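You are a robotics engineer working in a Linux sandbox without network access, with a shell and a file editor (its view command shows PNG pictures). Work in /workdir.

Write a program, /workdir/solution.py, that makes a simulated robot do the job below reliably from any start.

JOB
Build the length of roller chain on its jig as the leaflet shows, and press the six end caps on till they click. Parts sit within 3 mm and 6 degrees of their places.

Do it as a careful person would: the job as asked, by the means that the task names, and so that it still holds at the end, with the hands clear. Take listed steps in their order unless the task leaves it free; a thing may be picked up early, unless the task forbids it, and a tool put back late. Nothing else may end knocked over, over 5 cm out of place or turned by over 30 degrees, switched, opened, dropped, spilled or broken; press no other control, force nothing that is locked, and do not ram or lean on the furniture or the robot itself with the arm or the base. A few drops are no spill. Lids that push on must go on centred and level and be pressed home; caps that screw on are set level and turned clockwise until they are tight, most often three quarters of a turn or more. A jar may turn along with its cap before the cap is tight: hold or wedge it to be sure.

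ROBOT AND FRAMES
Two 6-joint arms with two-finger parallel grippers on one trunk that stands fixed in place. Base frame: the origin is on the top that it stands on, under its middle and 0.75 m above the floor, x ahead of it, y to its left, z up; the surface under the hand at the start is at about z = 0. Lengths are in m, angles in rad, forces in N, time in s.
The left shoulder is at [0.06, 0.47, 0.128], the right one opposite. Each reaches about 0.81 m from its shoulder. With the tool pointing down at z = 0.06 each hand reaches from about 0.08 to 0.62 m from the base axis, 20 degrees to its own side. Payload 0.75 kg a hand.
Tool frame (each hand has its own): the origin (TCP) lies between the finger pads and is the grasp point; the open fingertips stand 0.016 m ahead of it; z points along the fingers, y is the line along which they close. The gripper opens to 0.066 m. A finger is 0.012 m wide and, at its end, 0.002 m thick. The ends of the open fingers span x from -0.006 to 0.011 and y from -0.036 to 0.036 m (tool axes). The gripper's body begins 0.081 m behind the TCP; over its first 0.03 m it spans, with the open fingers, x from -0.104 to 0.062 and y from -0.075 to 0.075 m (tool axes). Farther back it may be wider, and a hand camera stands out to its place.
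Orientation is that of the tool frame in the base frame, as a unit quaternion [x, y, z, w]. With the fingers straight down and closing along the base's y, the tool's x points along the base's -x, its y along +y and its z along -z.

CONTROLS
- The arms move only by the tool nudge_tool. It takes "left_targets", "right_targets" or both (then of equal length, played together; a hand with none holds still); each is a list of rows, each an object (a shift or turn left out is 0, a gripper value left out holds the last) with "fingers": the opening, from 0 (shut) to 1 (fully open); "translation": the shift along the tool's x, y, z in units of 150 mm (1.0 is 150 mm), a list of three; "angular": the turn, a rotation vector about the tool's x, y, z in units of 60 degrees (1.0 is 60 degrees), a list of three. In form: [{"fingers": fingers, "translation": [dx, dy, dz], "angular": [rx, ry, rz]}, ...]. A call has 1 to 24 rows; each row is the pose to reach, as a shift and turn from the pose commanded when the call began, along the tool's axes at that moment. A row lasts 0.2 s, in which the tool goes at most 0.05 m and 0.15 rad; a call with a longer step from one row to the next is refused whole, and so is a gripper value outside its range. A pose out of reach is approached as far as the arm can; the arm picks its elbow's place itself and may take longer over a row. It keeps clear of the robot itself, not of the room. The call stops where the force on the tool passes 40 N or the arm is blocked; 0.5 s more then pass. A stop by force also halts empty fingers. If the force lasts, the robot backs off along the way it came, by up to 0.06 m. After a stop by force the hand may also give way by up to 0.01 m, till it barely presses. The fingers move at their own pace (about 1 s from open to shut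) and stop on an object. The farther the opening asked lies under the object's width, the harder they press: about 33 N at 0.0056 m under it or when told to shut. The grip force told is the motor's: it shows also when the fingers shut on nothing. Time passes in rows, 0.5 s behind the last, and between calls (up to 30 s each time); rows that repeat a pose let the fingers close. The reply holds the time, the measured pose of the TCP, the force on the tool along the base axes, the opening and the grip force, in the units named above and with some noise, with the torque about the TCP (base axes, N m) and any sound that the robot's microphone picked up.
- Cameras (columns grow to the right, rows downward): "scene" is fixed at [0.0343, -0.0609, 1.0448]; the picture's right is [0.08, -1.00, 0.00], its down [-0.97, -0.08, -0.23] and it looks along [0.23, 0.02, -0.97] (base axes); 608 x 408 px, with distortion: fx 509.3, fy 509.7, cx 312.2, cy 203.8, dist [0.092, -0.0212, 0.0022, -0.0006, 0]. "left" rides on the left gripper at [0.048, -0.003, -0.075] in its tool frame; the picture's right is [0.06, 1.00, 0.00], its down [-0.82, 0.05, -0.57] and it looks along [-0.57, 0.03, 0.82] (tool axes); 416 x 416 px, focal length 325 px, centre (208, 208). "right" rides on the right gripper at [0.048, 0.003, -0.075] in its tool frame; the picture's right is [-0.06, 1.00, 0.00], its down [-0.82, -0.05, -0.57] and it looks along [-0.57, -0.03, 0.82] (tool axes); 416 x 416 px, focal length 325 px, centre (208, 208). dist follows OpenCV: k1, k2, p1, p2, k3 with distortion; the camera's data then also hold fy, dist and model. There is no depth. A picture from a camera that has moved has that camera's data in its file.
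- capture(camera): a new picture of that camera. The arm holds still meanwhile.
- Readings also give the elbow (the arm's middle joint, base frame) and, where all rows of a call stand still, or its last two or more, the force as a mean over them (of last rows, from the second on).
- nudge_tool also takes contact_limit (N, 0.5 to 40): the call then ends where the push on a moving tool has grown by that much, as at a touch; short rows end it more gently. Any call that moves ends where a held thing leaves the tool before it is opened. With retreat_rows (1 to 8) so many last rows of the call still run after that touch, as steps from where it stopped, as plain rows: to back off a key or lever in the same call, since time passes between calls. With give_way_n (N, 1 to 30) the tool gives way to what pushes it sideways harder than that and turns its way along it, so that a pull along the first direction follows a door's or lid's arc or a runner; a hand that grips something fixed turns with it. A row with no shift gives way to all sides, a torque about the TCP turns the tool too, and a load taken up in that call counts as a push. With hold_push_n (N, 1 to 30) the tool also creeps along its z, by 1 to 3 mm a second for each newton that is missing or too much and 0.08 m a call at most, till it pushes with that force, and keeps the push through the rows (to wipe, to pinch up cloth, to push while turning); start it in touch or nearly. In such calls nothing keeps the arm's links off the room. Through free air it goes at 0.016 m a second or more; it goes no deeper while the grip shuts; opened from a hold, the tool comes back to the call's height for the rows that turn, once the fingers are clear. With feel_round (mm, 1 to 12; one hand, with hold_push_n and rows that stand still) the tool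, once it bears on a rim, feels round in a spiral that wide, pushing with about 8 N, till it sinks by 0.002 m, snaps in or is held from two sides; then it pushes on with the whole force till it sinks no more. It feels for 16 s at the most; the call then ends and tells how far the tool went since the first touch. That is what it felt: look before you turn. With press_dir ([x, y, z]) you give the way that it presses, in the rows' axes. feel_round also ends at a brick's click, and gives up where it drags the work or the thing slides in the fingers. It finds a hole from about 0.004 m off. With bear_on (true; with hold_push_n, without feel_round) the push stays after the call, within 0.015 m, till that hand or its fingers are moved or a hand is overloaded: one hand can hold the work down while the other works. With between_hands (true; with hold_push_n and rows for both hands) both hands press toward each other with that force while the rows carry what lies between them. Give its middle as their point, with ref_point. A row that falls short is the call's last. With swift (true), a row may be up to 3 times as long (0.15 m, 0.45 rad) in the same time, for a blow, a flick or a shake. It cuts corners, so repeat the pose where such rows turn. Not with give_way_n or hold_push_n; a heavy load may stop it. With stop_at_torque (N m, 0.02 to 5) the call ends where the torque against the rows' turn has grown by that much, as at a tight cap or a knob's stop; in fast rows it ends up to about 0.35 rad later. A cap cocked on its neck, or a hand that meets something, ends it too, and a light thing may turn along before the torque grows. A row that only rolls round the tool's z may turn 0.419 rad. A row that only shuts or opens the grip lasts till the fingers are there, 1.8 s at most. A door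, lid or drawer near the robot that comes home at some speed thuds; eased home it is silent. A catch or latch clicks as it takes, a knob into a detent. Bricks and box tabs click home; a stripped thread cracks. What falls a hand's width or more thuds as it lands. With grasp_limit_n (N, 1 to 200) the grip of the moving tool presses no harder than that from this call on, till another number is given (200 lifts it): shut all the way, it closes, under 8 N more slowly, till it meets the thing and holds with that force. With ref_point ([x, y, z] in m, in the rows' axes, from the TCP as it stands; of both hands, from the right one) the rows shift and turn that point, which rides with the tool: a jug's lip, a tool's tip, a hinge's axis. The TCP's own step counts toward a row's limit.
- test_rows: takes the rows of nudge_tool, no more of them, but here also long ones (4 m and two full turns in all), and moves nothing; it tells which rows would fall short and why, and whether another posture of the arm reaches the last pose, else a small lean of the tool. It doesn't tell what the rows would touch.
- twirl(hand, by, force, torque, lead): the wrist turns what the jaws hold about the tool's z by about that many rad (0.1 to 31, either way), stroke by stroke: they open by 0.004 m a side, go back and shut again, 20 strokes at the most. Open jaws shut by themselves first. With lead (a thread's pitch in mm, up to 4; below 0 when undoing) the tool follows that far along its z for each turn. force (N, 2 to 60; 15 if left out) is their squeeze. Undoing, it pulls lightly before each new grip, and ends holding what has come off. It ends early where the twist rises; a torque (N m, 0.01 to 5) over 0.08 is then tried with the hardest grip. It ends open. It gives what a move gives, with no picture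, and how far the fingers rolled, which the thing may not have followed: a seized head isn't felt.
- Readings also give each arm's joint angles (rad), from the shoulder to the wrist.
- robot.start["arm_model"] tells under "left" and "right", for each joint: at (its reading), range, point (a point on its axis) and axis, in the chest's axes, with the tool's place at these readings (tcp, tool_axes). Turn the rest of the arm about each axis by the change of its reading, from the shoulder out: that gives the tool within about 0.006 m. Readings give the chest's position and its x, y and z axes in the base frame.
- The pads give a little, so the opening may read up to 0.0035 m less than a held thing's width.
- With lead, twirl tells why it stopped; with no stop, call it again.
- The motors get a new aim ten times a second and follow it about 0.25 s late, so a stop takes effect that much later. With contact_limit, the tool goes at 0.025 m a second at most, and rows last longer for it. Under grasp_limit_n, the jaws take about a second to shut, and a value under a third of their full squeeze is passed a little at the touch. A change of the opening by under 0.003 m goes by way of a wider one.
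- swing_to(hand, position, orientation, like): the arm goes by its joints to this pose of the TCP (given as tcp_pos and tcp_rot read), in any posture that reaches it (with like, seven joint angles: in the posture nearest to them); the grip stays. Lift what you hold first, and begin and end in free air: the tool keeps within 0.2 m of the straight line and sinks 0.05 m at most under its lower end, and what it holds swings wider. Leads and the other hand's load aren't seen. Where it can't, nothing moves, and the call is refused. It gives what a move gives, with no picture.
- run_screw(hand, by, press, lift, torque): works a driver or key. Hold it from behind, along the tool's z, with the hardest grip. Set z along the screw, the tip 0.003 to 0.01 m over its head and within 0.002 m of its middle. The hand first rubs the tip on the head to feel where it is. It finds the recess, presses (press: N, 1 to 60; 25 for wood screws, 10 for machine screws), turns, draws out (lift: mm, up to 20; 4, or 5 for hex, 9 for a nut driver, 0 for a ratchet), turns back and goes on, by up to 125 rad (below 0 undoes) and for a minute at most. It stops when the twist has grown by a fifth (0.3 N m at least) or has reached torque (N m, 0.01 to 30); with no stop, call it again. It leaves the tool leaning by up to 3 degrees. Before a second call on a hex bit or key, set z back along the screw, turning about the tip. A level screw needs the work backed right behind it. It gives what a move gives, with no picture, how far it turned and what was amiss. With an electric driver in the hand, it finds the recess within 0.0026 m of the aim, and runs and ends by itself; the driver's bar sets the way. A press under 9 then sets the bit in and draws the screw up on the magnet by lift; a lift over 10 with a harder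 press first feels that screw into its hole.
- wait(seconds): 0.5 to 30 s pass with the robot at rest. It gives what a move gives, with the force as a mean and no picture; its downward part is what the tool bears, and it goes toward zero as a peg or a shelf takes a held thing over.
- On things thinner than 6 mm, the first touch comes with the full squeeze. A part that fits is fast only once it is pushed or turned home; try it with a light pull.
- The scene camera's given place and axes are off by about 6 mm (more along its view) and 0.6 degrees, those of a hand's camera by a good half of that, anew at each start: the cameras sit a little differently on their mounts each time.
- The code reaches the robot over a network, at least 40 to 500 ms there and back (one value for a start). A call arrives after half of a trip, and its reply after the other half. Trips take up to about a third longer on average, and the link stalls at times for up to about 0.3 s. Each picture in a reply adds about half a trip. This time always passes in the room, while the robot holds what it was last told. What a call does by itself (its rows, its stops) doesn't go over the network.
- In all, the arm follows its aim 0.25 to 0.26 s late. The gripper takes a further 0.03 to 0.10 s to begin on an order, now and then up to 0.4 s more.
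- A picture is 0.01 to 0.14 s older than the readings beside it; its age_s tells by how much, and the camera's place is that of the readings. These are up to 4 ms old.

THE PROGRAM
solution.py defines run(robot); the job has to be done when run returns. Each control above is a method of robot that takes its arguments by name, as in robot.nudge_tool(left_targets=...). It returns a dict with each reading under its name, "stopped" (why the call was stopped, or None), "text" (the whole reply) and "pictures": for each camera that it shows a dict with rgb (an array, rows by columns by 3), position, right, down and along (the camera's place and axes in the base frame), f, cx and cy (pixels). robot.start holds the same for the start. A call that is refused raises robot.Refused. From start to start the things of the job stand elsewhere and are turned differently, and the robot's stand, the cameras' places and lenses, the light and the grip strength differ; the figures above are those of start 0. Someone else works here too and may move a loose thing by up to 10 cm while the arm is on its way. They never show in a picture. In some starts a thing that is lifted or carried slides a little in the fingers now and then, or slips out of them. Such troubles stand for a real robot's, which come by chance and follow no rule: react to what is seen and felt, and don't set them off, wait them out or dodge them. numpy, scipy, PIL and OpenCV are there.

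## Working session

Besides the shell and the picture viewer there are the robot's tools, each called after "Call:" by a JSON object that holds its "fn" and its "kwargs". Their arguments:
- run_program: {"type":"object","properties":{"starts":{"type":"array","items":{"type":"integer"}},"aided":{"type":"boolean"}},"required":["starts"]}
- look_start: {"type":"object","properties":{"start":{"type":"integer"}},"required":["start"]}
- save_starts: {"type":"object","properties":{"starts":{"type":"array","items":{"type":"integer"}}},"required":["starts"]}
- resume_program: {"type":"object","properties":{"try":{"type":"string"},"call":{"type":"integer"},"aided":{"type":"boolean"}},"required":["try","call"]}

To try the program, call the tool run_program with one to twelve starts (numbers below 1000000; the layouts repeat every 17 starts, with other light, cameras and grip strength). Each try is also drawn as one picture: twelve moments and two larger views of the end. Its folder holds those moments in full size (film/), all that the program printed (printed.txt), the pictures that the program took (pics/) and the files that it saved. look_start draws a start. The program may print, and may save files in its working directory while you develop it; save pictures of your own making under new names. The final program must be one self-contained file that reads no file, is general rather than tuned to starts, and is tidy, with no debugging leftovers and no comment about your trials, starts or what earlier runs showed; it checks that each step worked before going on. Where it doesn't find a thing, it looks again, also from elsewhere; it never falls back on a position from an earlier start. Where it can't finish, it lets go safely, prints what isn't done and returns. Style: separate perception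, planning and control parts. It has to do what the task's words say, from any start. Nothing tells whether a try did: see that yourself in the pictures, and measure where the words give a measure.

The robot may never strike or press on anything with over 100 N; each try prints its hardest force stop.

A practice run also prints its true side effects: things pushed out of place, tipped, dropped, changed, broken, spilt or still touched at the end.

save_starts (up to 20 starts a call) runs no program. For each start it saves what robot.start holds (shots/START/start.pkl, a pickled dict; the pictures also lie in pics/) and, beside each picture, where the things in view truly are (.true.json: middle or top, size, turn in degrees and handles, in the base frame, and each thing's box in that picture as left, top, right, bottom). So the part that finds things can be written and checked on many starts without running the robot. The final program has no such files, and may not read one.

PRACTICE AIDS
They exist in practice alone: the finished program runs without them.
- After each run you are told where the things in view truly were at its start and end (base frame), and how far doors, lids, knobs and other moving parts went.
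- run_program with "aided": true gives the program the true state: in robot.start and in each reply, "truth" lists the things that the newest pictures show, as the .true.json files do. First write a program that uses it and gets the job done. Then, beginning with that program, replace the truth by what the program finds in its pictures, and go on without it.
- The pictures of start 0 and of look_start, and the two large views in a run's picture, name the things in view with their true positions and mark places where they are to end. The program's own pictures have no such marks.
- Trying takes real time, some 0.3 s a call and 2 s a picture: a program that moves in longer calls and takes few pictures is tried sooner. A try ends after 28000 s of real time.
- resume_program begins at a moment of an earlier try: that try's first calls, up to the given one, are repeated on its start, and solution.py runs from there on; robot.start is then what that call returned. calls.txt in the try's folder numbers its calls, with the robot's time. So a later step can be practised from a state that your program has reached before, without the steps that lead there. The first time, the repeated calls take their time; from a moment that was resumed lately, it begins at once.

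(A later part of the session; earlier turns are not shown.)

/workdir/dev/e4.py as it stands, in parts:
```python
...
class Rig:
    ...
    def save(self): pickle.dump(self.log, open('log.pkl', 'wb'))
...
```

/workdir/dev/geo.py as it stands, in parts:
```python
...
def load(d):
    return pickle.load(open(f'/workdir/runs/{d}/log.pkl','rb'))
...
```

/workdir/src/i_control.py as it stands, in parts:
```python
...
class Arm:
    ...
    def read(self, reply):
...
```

View /tmp/a.png

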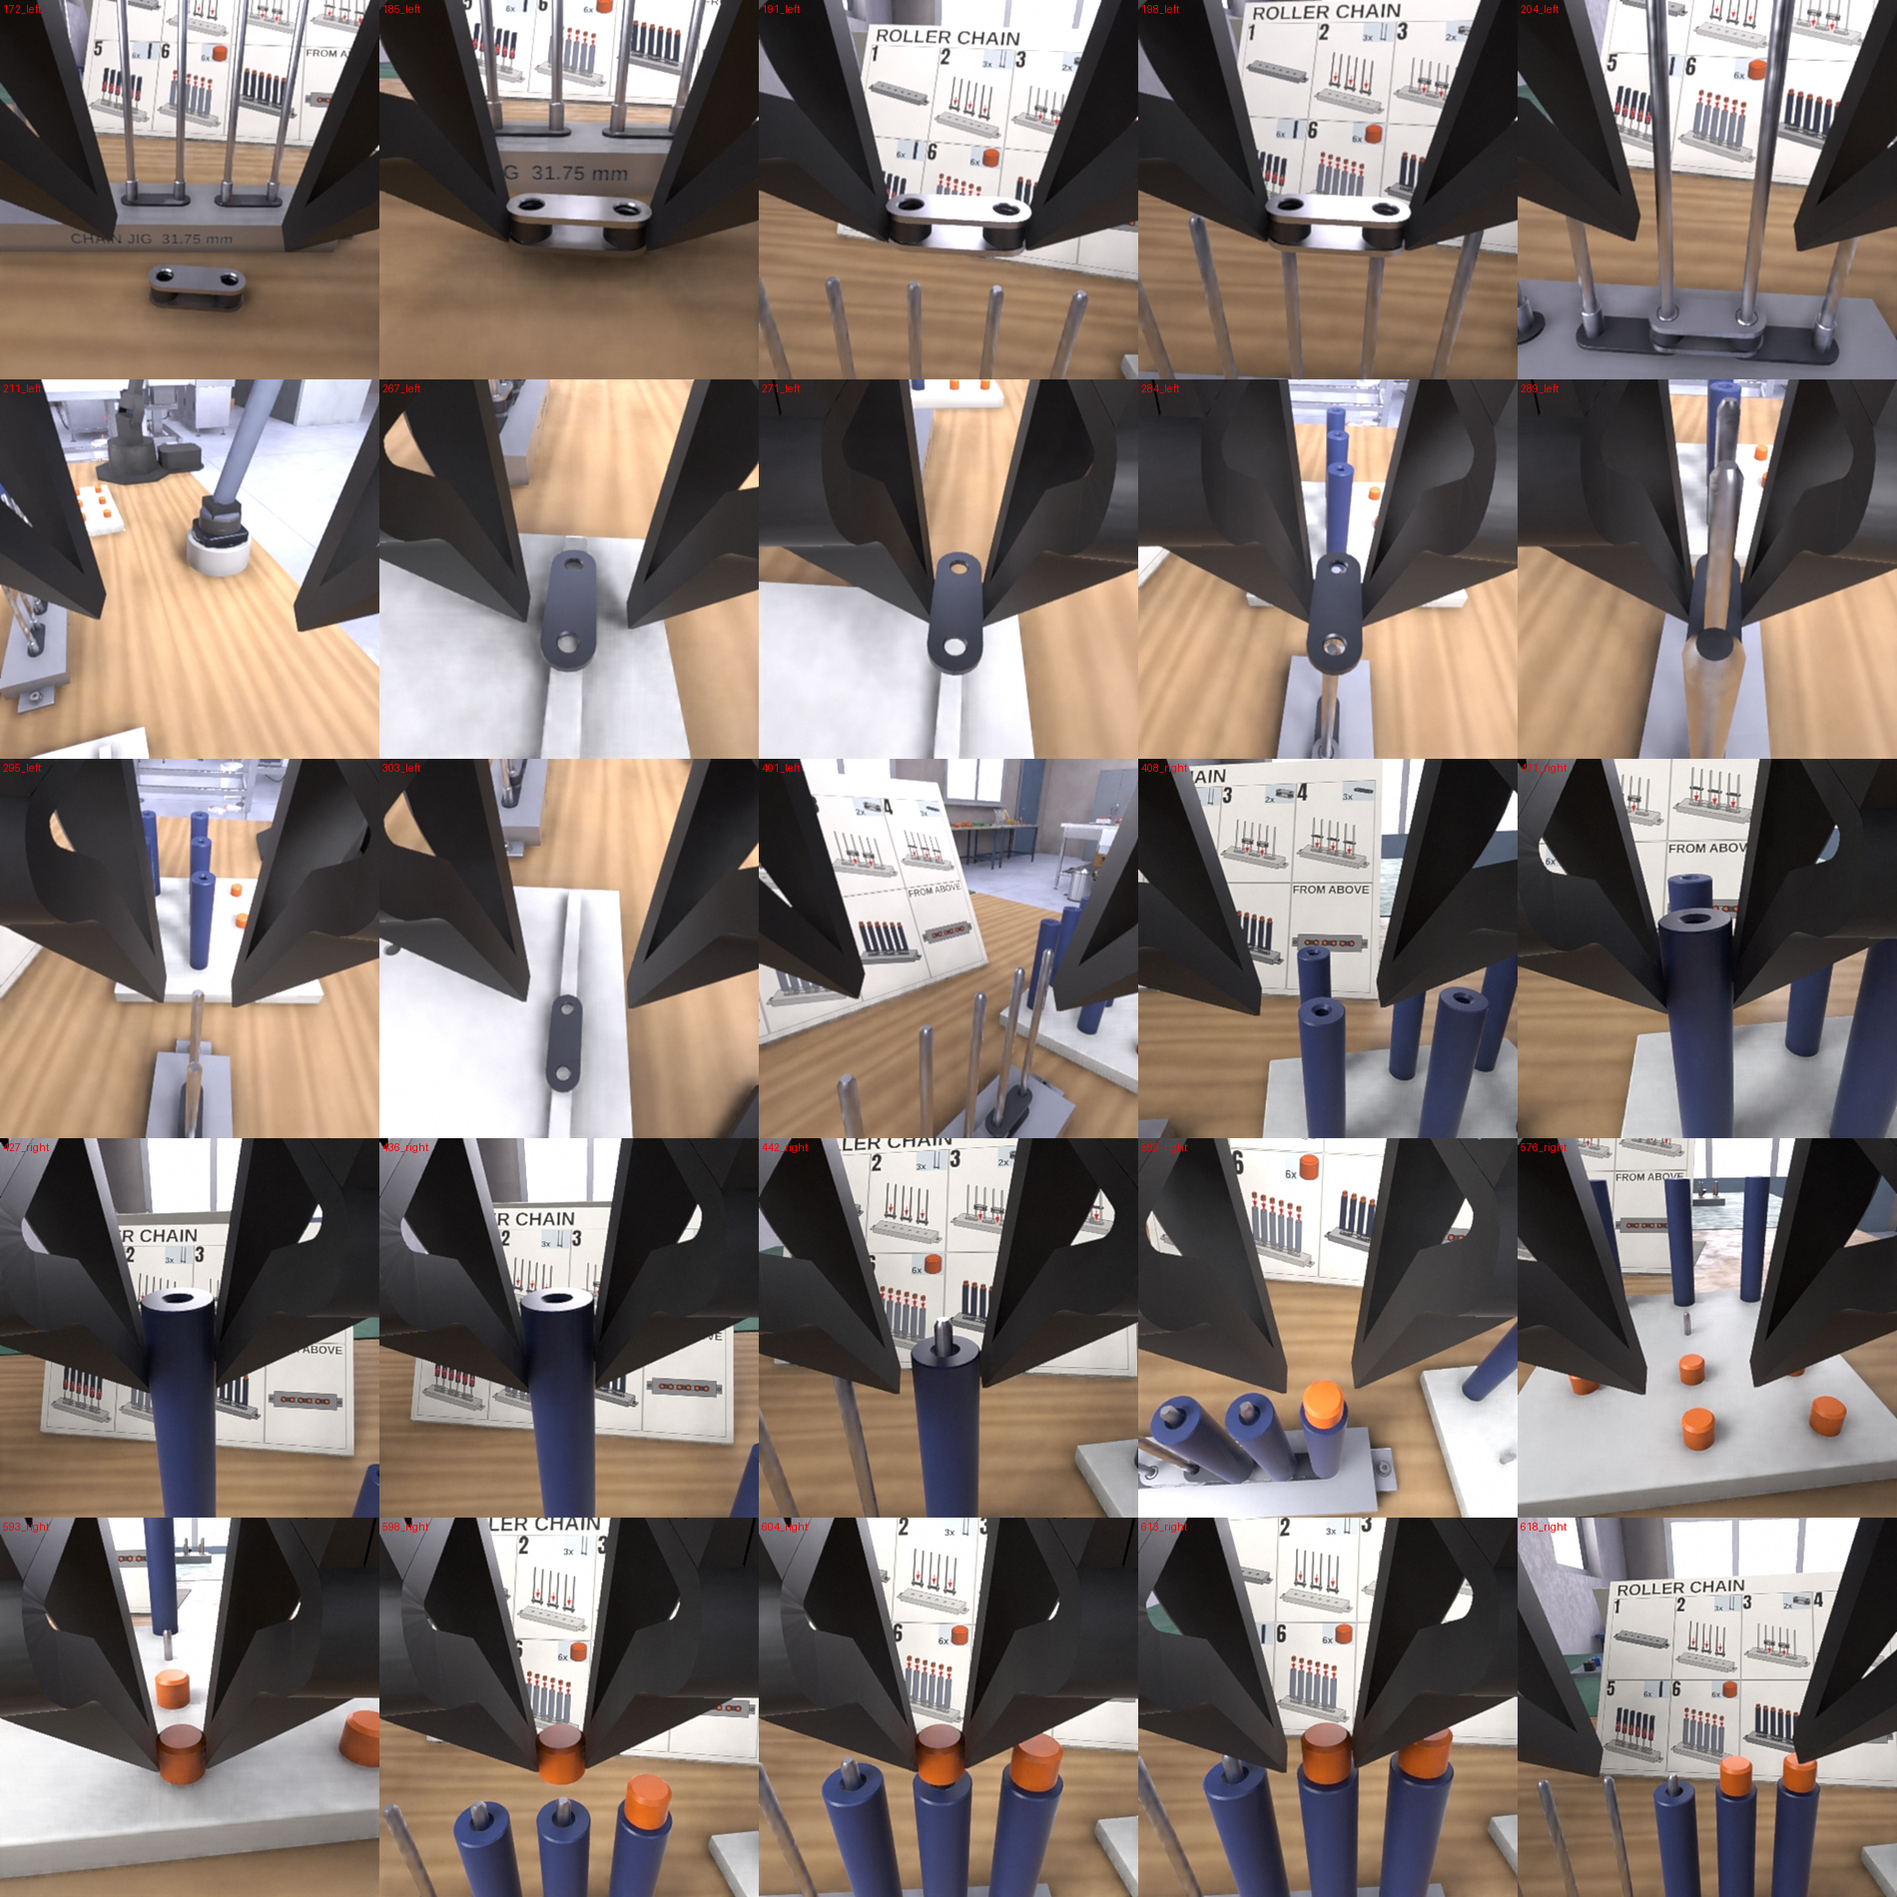

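```bash
cd /workdir; python3 - <<'E'
import pickle,numpy as np
L=pickle.load(open('runs/014_start10/log.pkl','rb'))
st=L[0][2]; print(st.keys())
for n,kw,r in L:
    if n=='capture' and kw['camera']!='scene':
        p=r['pictures'][kw['camera']]; print({k:v for k,v in p.items() if k!='rgb'}); print(r['truth'][:3]); break
for n,kw,r in L:
    if n=='nudge_tool': print({k:v for k,v in r.items() if k not in('truth',)}); break
print(L[-1][2]['truth'])
import json
print(open('shots/8/pics/000_scene.true.json').read()[:1500])
E
du -sh runs/*; df -h /workdir | tail -1
```

```text
dict_keys(['stopped', 'text', 'time', 'left_tcp_pos', 'left_tcp_rot', 'left_ft_force', 'left_wrist_torque', 'left_opening', 'left_gripper_force', 'left_joint angles', 'left_elbow', 'right_tcp_pos', 'right_tcp_rot', 'right_ft_force', 'right_wrist_torque', 'right_opening', 'right_gripper_force', 'right_joint angles', 'right_elbow', 'chest position', 'chest axes', 'taken', 'truth', 'pictures', 'arm_model'])
{'position': array([0.1826, 0.4217, 0.2939]), 'right': array([-0.0603,  0.9977, -0.0318]), 'down': array([0.8042, 0.0674, 0.5906]), 'along': array([ 0.5914,  0.0101, -0.8063]), 'f': 325.4, 'cx': 208.0, 'cy': 208.0, 'age_s': 0.133}
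[{'name': 'pin link', 'centre': [0.26, 0.113, 0.084], 'size': [0.048, 0.016, 0.145], 'yaw': -90.0, 'tilt': 0, 'foot_top_z': [0.011, 0.156]}, {'name': 'outer plate', 'centre': [0.206, 0.423, 0.025], 'size': [0.047, 0.016, 0.002], 'yaw': -92.0, 'tilt': 0, 'foot_top_z': [0.024, 0.026]}, {'name': 'pin link', 'centre': [0.26, -0.014, 0.084], 'size': [0.048, 0.016, 0.145], 'yaw': 90.0, 'tilt': 0, 'foot_top_z': [0.011, 0.156]}]
{'stopped': None, 'text': "time: 392.6\nleft_tcp_pos: [0.258, 0.0416, 0.2285]\nleft_tcp_rot: [0.707, 0.707, -0.001, 0.014]\nleft_ft_force: [-4.6, 9.8, -5.8]\nleft_wrist_torque: [-0.2, -0.05, -0.04]\nleft_opening: 0.023\nleft_gripper_force: 0.0\nleft_joint angles: [1.141, 0.396, 0.0, 1.021, -0.007, 1.7, -0.431]\nleft_elbow: [0.1312, 0.3148, 0.3821]\nright_tcp_pos: [0.2958, -0.396, 0.2984]\nright_tcp_rot: [-0.006, 0.999, 0.031, 0.006]\nright_ft_force: [-0.1, 0.2, -0.4]\nright_wrist_torque: [0.0, 0.01, -0.01]\nright_opening: 0.066\nright_gripper_force: 0.1\nright_joint angles: [0.258, -0.363, 0.0, 1.705, 0.059, 1.773, 0.257]\nright_elbow: [0.011, -0.483, 0.43]\nleft joints allow a turn about the tool's z of: [2.618, -3.491]\nchest position: [-0.0, -0.0, 0.1281]\nchest axes: [[1.0, 0.0, 0.0], [0.0, 1.0, 0.0], [0.0, 0.0, 1.0]]", 'time': 392.6, 'left_tcp_pos': [0.258, 0.0416, 0.2285], 'left_tcp_rot': [0.707, 0.707, -0.001, 0.014], 'left_ft_force': [-4.6, 9.8, -5.8], 'left_wrist_torque': [-0.2, -0.05, -0.04], 'left_opening': 0.023, 'left_gripper_force': 0.0, 'left_joint angles': [1.141, 0.396, 0.0, 1.021, -0.007, 1.7, -0.431], 'left_elbow': [0.1312, 0.3148, 0.3821], 'right_tcp_pos': [0.2958, -0.396, 0.2984], 'right_tcp_rot': [-0.006, 0.999, 0.031, 0.006], 'right_ft_force': [-0.1, 0.2, -0.4], 'right_wrist_torque': [0.0, 0.01, -0.01], 'right_opening': 0.066, 'right_gripper_force':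 0.1, 'right_joint angles': [0.258, -0.363, 0.0, 1.705, 0.059, 1.773, 0.257], 'right_elbow': [0.011, -0.483, 0.43], "left joints allow a turn about the tool's z of": [2.618, -3.491], 'chest position': [-0.0, -0.0, 0.1281], 'chest axes': [[1.0, 0.0, 0.0], [0.0, 1.0, 0.0], [0.0, 0.0, 1.0]], 'pictures': {}}
[{'name': 'pin link', 'centre': [0.26, 0.113, 0.084], 'size': [0.048, 0.016, 0.145], 'yaw': -90.0, 'tilt': 0, 'foot_top_z': [0.011, 0.156]}, {'name': 'outer plate', 'centre': [0.206, 0.424, 0.025], 'size': [0.047, 0.016, 0.002], 'yaw': -92.0, 'tilt': 0, 'foot_top_z': [0.024, 0.026]}, {'name': 'pin link', 'centre': [0.26, -0.013, 0.084], 'size': [0.048, 0.016, 0.145], 'yaw': 91.0, 'tilt': 0, 'foot_top_z': [0.011, 0.156]}, {'name': 'outer plate', 'centre': [0.26, 0.05, 0.037], 'size': [0.047, 0.016, 0.002], 'yaw': -90.0, 'tilt': 0, 'foot_top_z': [0.036, 0.038]}, {'name': 'pin link', 'centre': [0.26, 0.05, 0.084], 'size': [0.048, 0.016, 0.145], 'yaw': -90.0, 'tilt': 0, 'foot_top_z': [0.011, 0.156]}, {'name': 'outer plate', 'centre': [0.26, -0.013, 0.037], 'size': [0.047, 0.016, 0.002], 'yaw': -89.0, 'tilt': 0, 'foot_top_z': [0.036, 0.038]}, {'name': 'inner link', 'centre': [0.26, 0.081, 0.029], 'size': [0.047, 0.016, 0.014], 'yaw': 90.0, 'tilt': 0, 'foot_top_z': [0.022, 0.036]}, {'name': 'inner link', 'centre': [0.26, 0.018, 0.029], 'size': [0.047, 0.016, 0.014], 'yaw': 90.0, 'tilt': 0, 'foot_top_z': [0.022, 0.036]}, {'name': 'conveyor roller', 'centre': [0.26, -0.029, 0.092], 'size': [0.02, 0.02, 0.108], 'yaw': -90.0, 'tilt': 0, 'foot_top_z': [0.038, 0.146]}, {'name': 'conveyor roller', 'centre': [0.26, 0.003, 0.092], 'size': [0.02, 0.02, 0.108], 'yaw': -89.0, 'tilt': 0, 'foot_top_z': [0.038, 0.146]}, {'name': 'conveyor roller', 'centre': [0.26, 0.034, 0.092], 'size': [0.02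, 0.02, 0.108], 'yaw': -84.0, 'tilt': 0, 'foot_top_z': [0.038, 0.146]}, {'name': 'conveyor roller', 'centre': [0.319, -0.166, 0.07], 'size': [0.02, 0.02, 0.108], 'yaw': -87.0, 'tilt': 0, 'foot_top_z': [0.016, 0.124]}, {'name': 'conveyor roller', 'centre': [0.323, -0.231, 0.07], 'size': [0.02, 0.02, 0.108], 'yaw': -87.0, 'tilt': 0, 'foot_top_z': [0.016, 0.124]}, {'name': 'conveyor roller', 'centre': [0.327, -0.296, 0.07], 'size': [0.02, 0.02, 0.108], 'yaw': -87.0, 'tilt': 0, 'foot_top_z': [0.016, 0.124]}, {'name': 'end cap', 'centre': [0.26, -0.029, 0.154], 'size': [0.016, 0.016, 0.014], 'yaw': -88.0, 'tilt': 0, 'foot_top_z': [0.147, 0.161]}, {'name': 'end cap', 'centre': [0.26, 0.003, 0.154], 'size': [0.016, 0.016, 0.014], 'yaw': -86.0, 'tilt': 0, 'foot_top_z': [0.147, 0.161]}]
{"time_s": 0.0, "things": [{"name": "pin link", "centre": [0.187, 0.262, 0.073], "size": [0.048, 0.016, 0.145], "yaw": 42.0, "tilt": 0, "foot_top_z": [0.0, 0.145], "box": [241, 124, 254, 190]}, {"name": "outer plate", "centre": [0.216, 0.493, 0.025], "size": [0.047, 0.016, 0.002], "yaw": -88.0, "tilt": 16, "foot_top_z": [0.021, 0.028], "box": [177, 118, 194, 130]}, {"name": "pin link", "centre": [0.231, 0.48, 0.031], "size": [0.048, 0.016, 0.145], "yaw": -83.0, "tilt": 74, "foot_top_z": [0.002, 0.059], "box": [177, 95, 218, 143]}, {"name": "outer plate", "centre": [0.224, 0.422, 0.025], "size": [0.047, 0.016, 0.002], "yaw": -88.0, "tilt": 0, "foot_top_z": [0.024, 0.026], "box": [200, 129, 218, 140]}, {"name": "pin link", "centre": [0.154, 0.148, 0.073], "size": [0.048, 0.016, 0.145], "yaw": 53.0, "tilt": 0, "foot_top_z": [0.0, 0.145], "box": [272, 159, 285, 225]}, {"name": "outer plate", "centre": [0.226, 0.352, 0.025], "size": [0.047, 0.016, 0.002], "yaw": -88.0, "tilt": 0, "foot_top_z": [0.024,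 0.026], "box": [223, 142, 241, 153]}, {"name": "inner link", "centre": [0.283, 0.356, 0.023], "size": [0.047, 0.016, 0.014], "yaw": 19.0, "tilt": 0, "foot_top_z": [0.016, 0.03], "box": [245, 126, 255, 144]}, {"name": "inner link", "centre": [0.407, 0.206, 0.007], "size": [0.047, 0.016, 0.014], "yaw": 120.0, "tilt": 0, "foot_top_z": [0.0, 0.014], "box": [323, 134, 344, 144]}, {"name": "conveyor roller", "centre": [0.219, -0.122, 0.07], "size": [0.02, 0.02, 0.108], "yaw": -100.0, "tilt
936K	runs/002_start1
26M	runs/003_start3
58M	runs/005_start10
60M	runs/005_start27
59M	runs/005_start44
22M	runs/006_start10
7.4M	runs/007_start10
8.1M	runs/008_start10
33M	runs/009_start10
44M	runs/010_start10
21M	runs/011_start10
6.5M	runs/012_start10
35M	runs/013_start10
80M	runs/014_start10
/dev/vda        252G  2.0G   80G   3% /
```

```bash
cd /workdir; python3 - <<'E'
from PIL import Image
import glob,os
def crop(f,box,k=4):
    im=Image.open(f).convert('RGB').rotate(180).crop(box); return im.resize((im.width*k,im.height*k),Image.BICUBIC)
W=Image.new('RGB',(1800,1440))
W.paste(crop('runs/003_start3/pics/042_left.png',(160,160,310,280)),(0,0))
W.paste(crop('runs/011_start10/pics/191_left.png',(135,190,305,300),4),(600,0))
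W.paste(crop('runs/011_start10/pics/204_left.png',(130,320,260,410),4),(1280,0))
W.paste(crop('runs/011_start10/pics/191_left.png',(140,295,290,345),4),(0,480))
W.paste(crop('runs/013_start10/pics/271_left.png',(170,180,260,330),4),(600,480))
W.paste(crop('runs/014_start10/pics/598_right.png',(90,210,330,360),3),(1000,480))
W.paste(crop('runs/014_start10/pics/442_right.png',(150,180,260,280),4),(0,700))
W.paste(crop('runs/003_start3/pics/014_left.png',(0,240,250,340),4),(600,1040))
W.save('/tmp/a.png')
E
```

```text
(no output)
```

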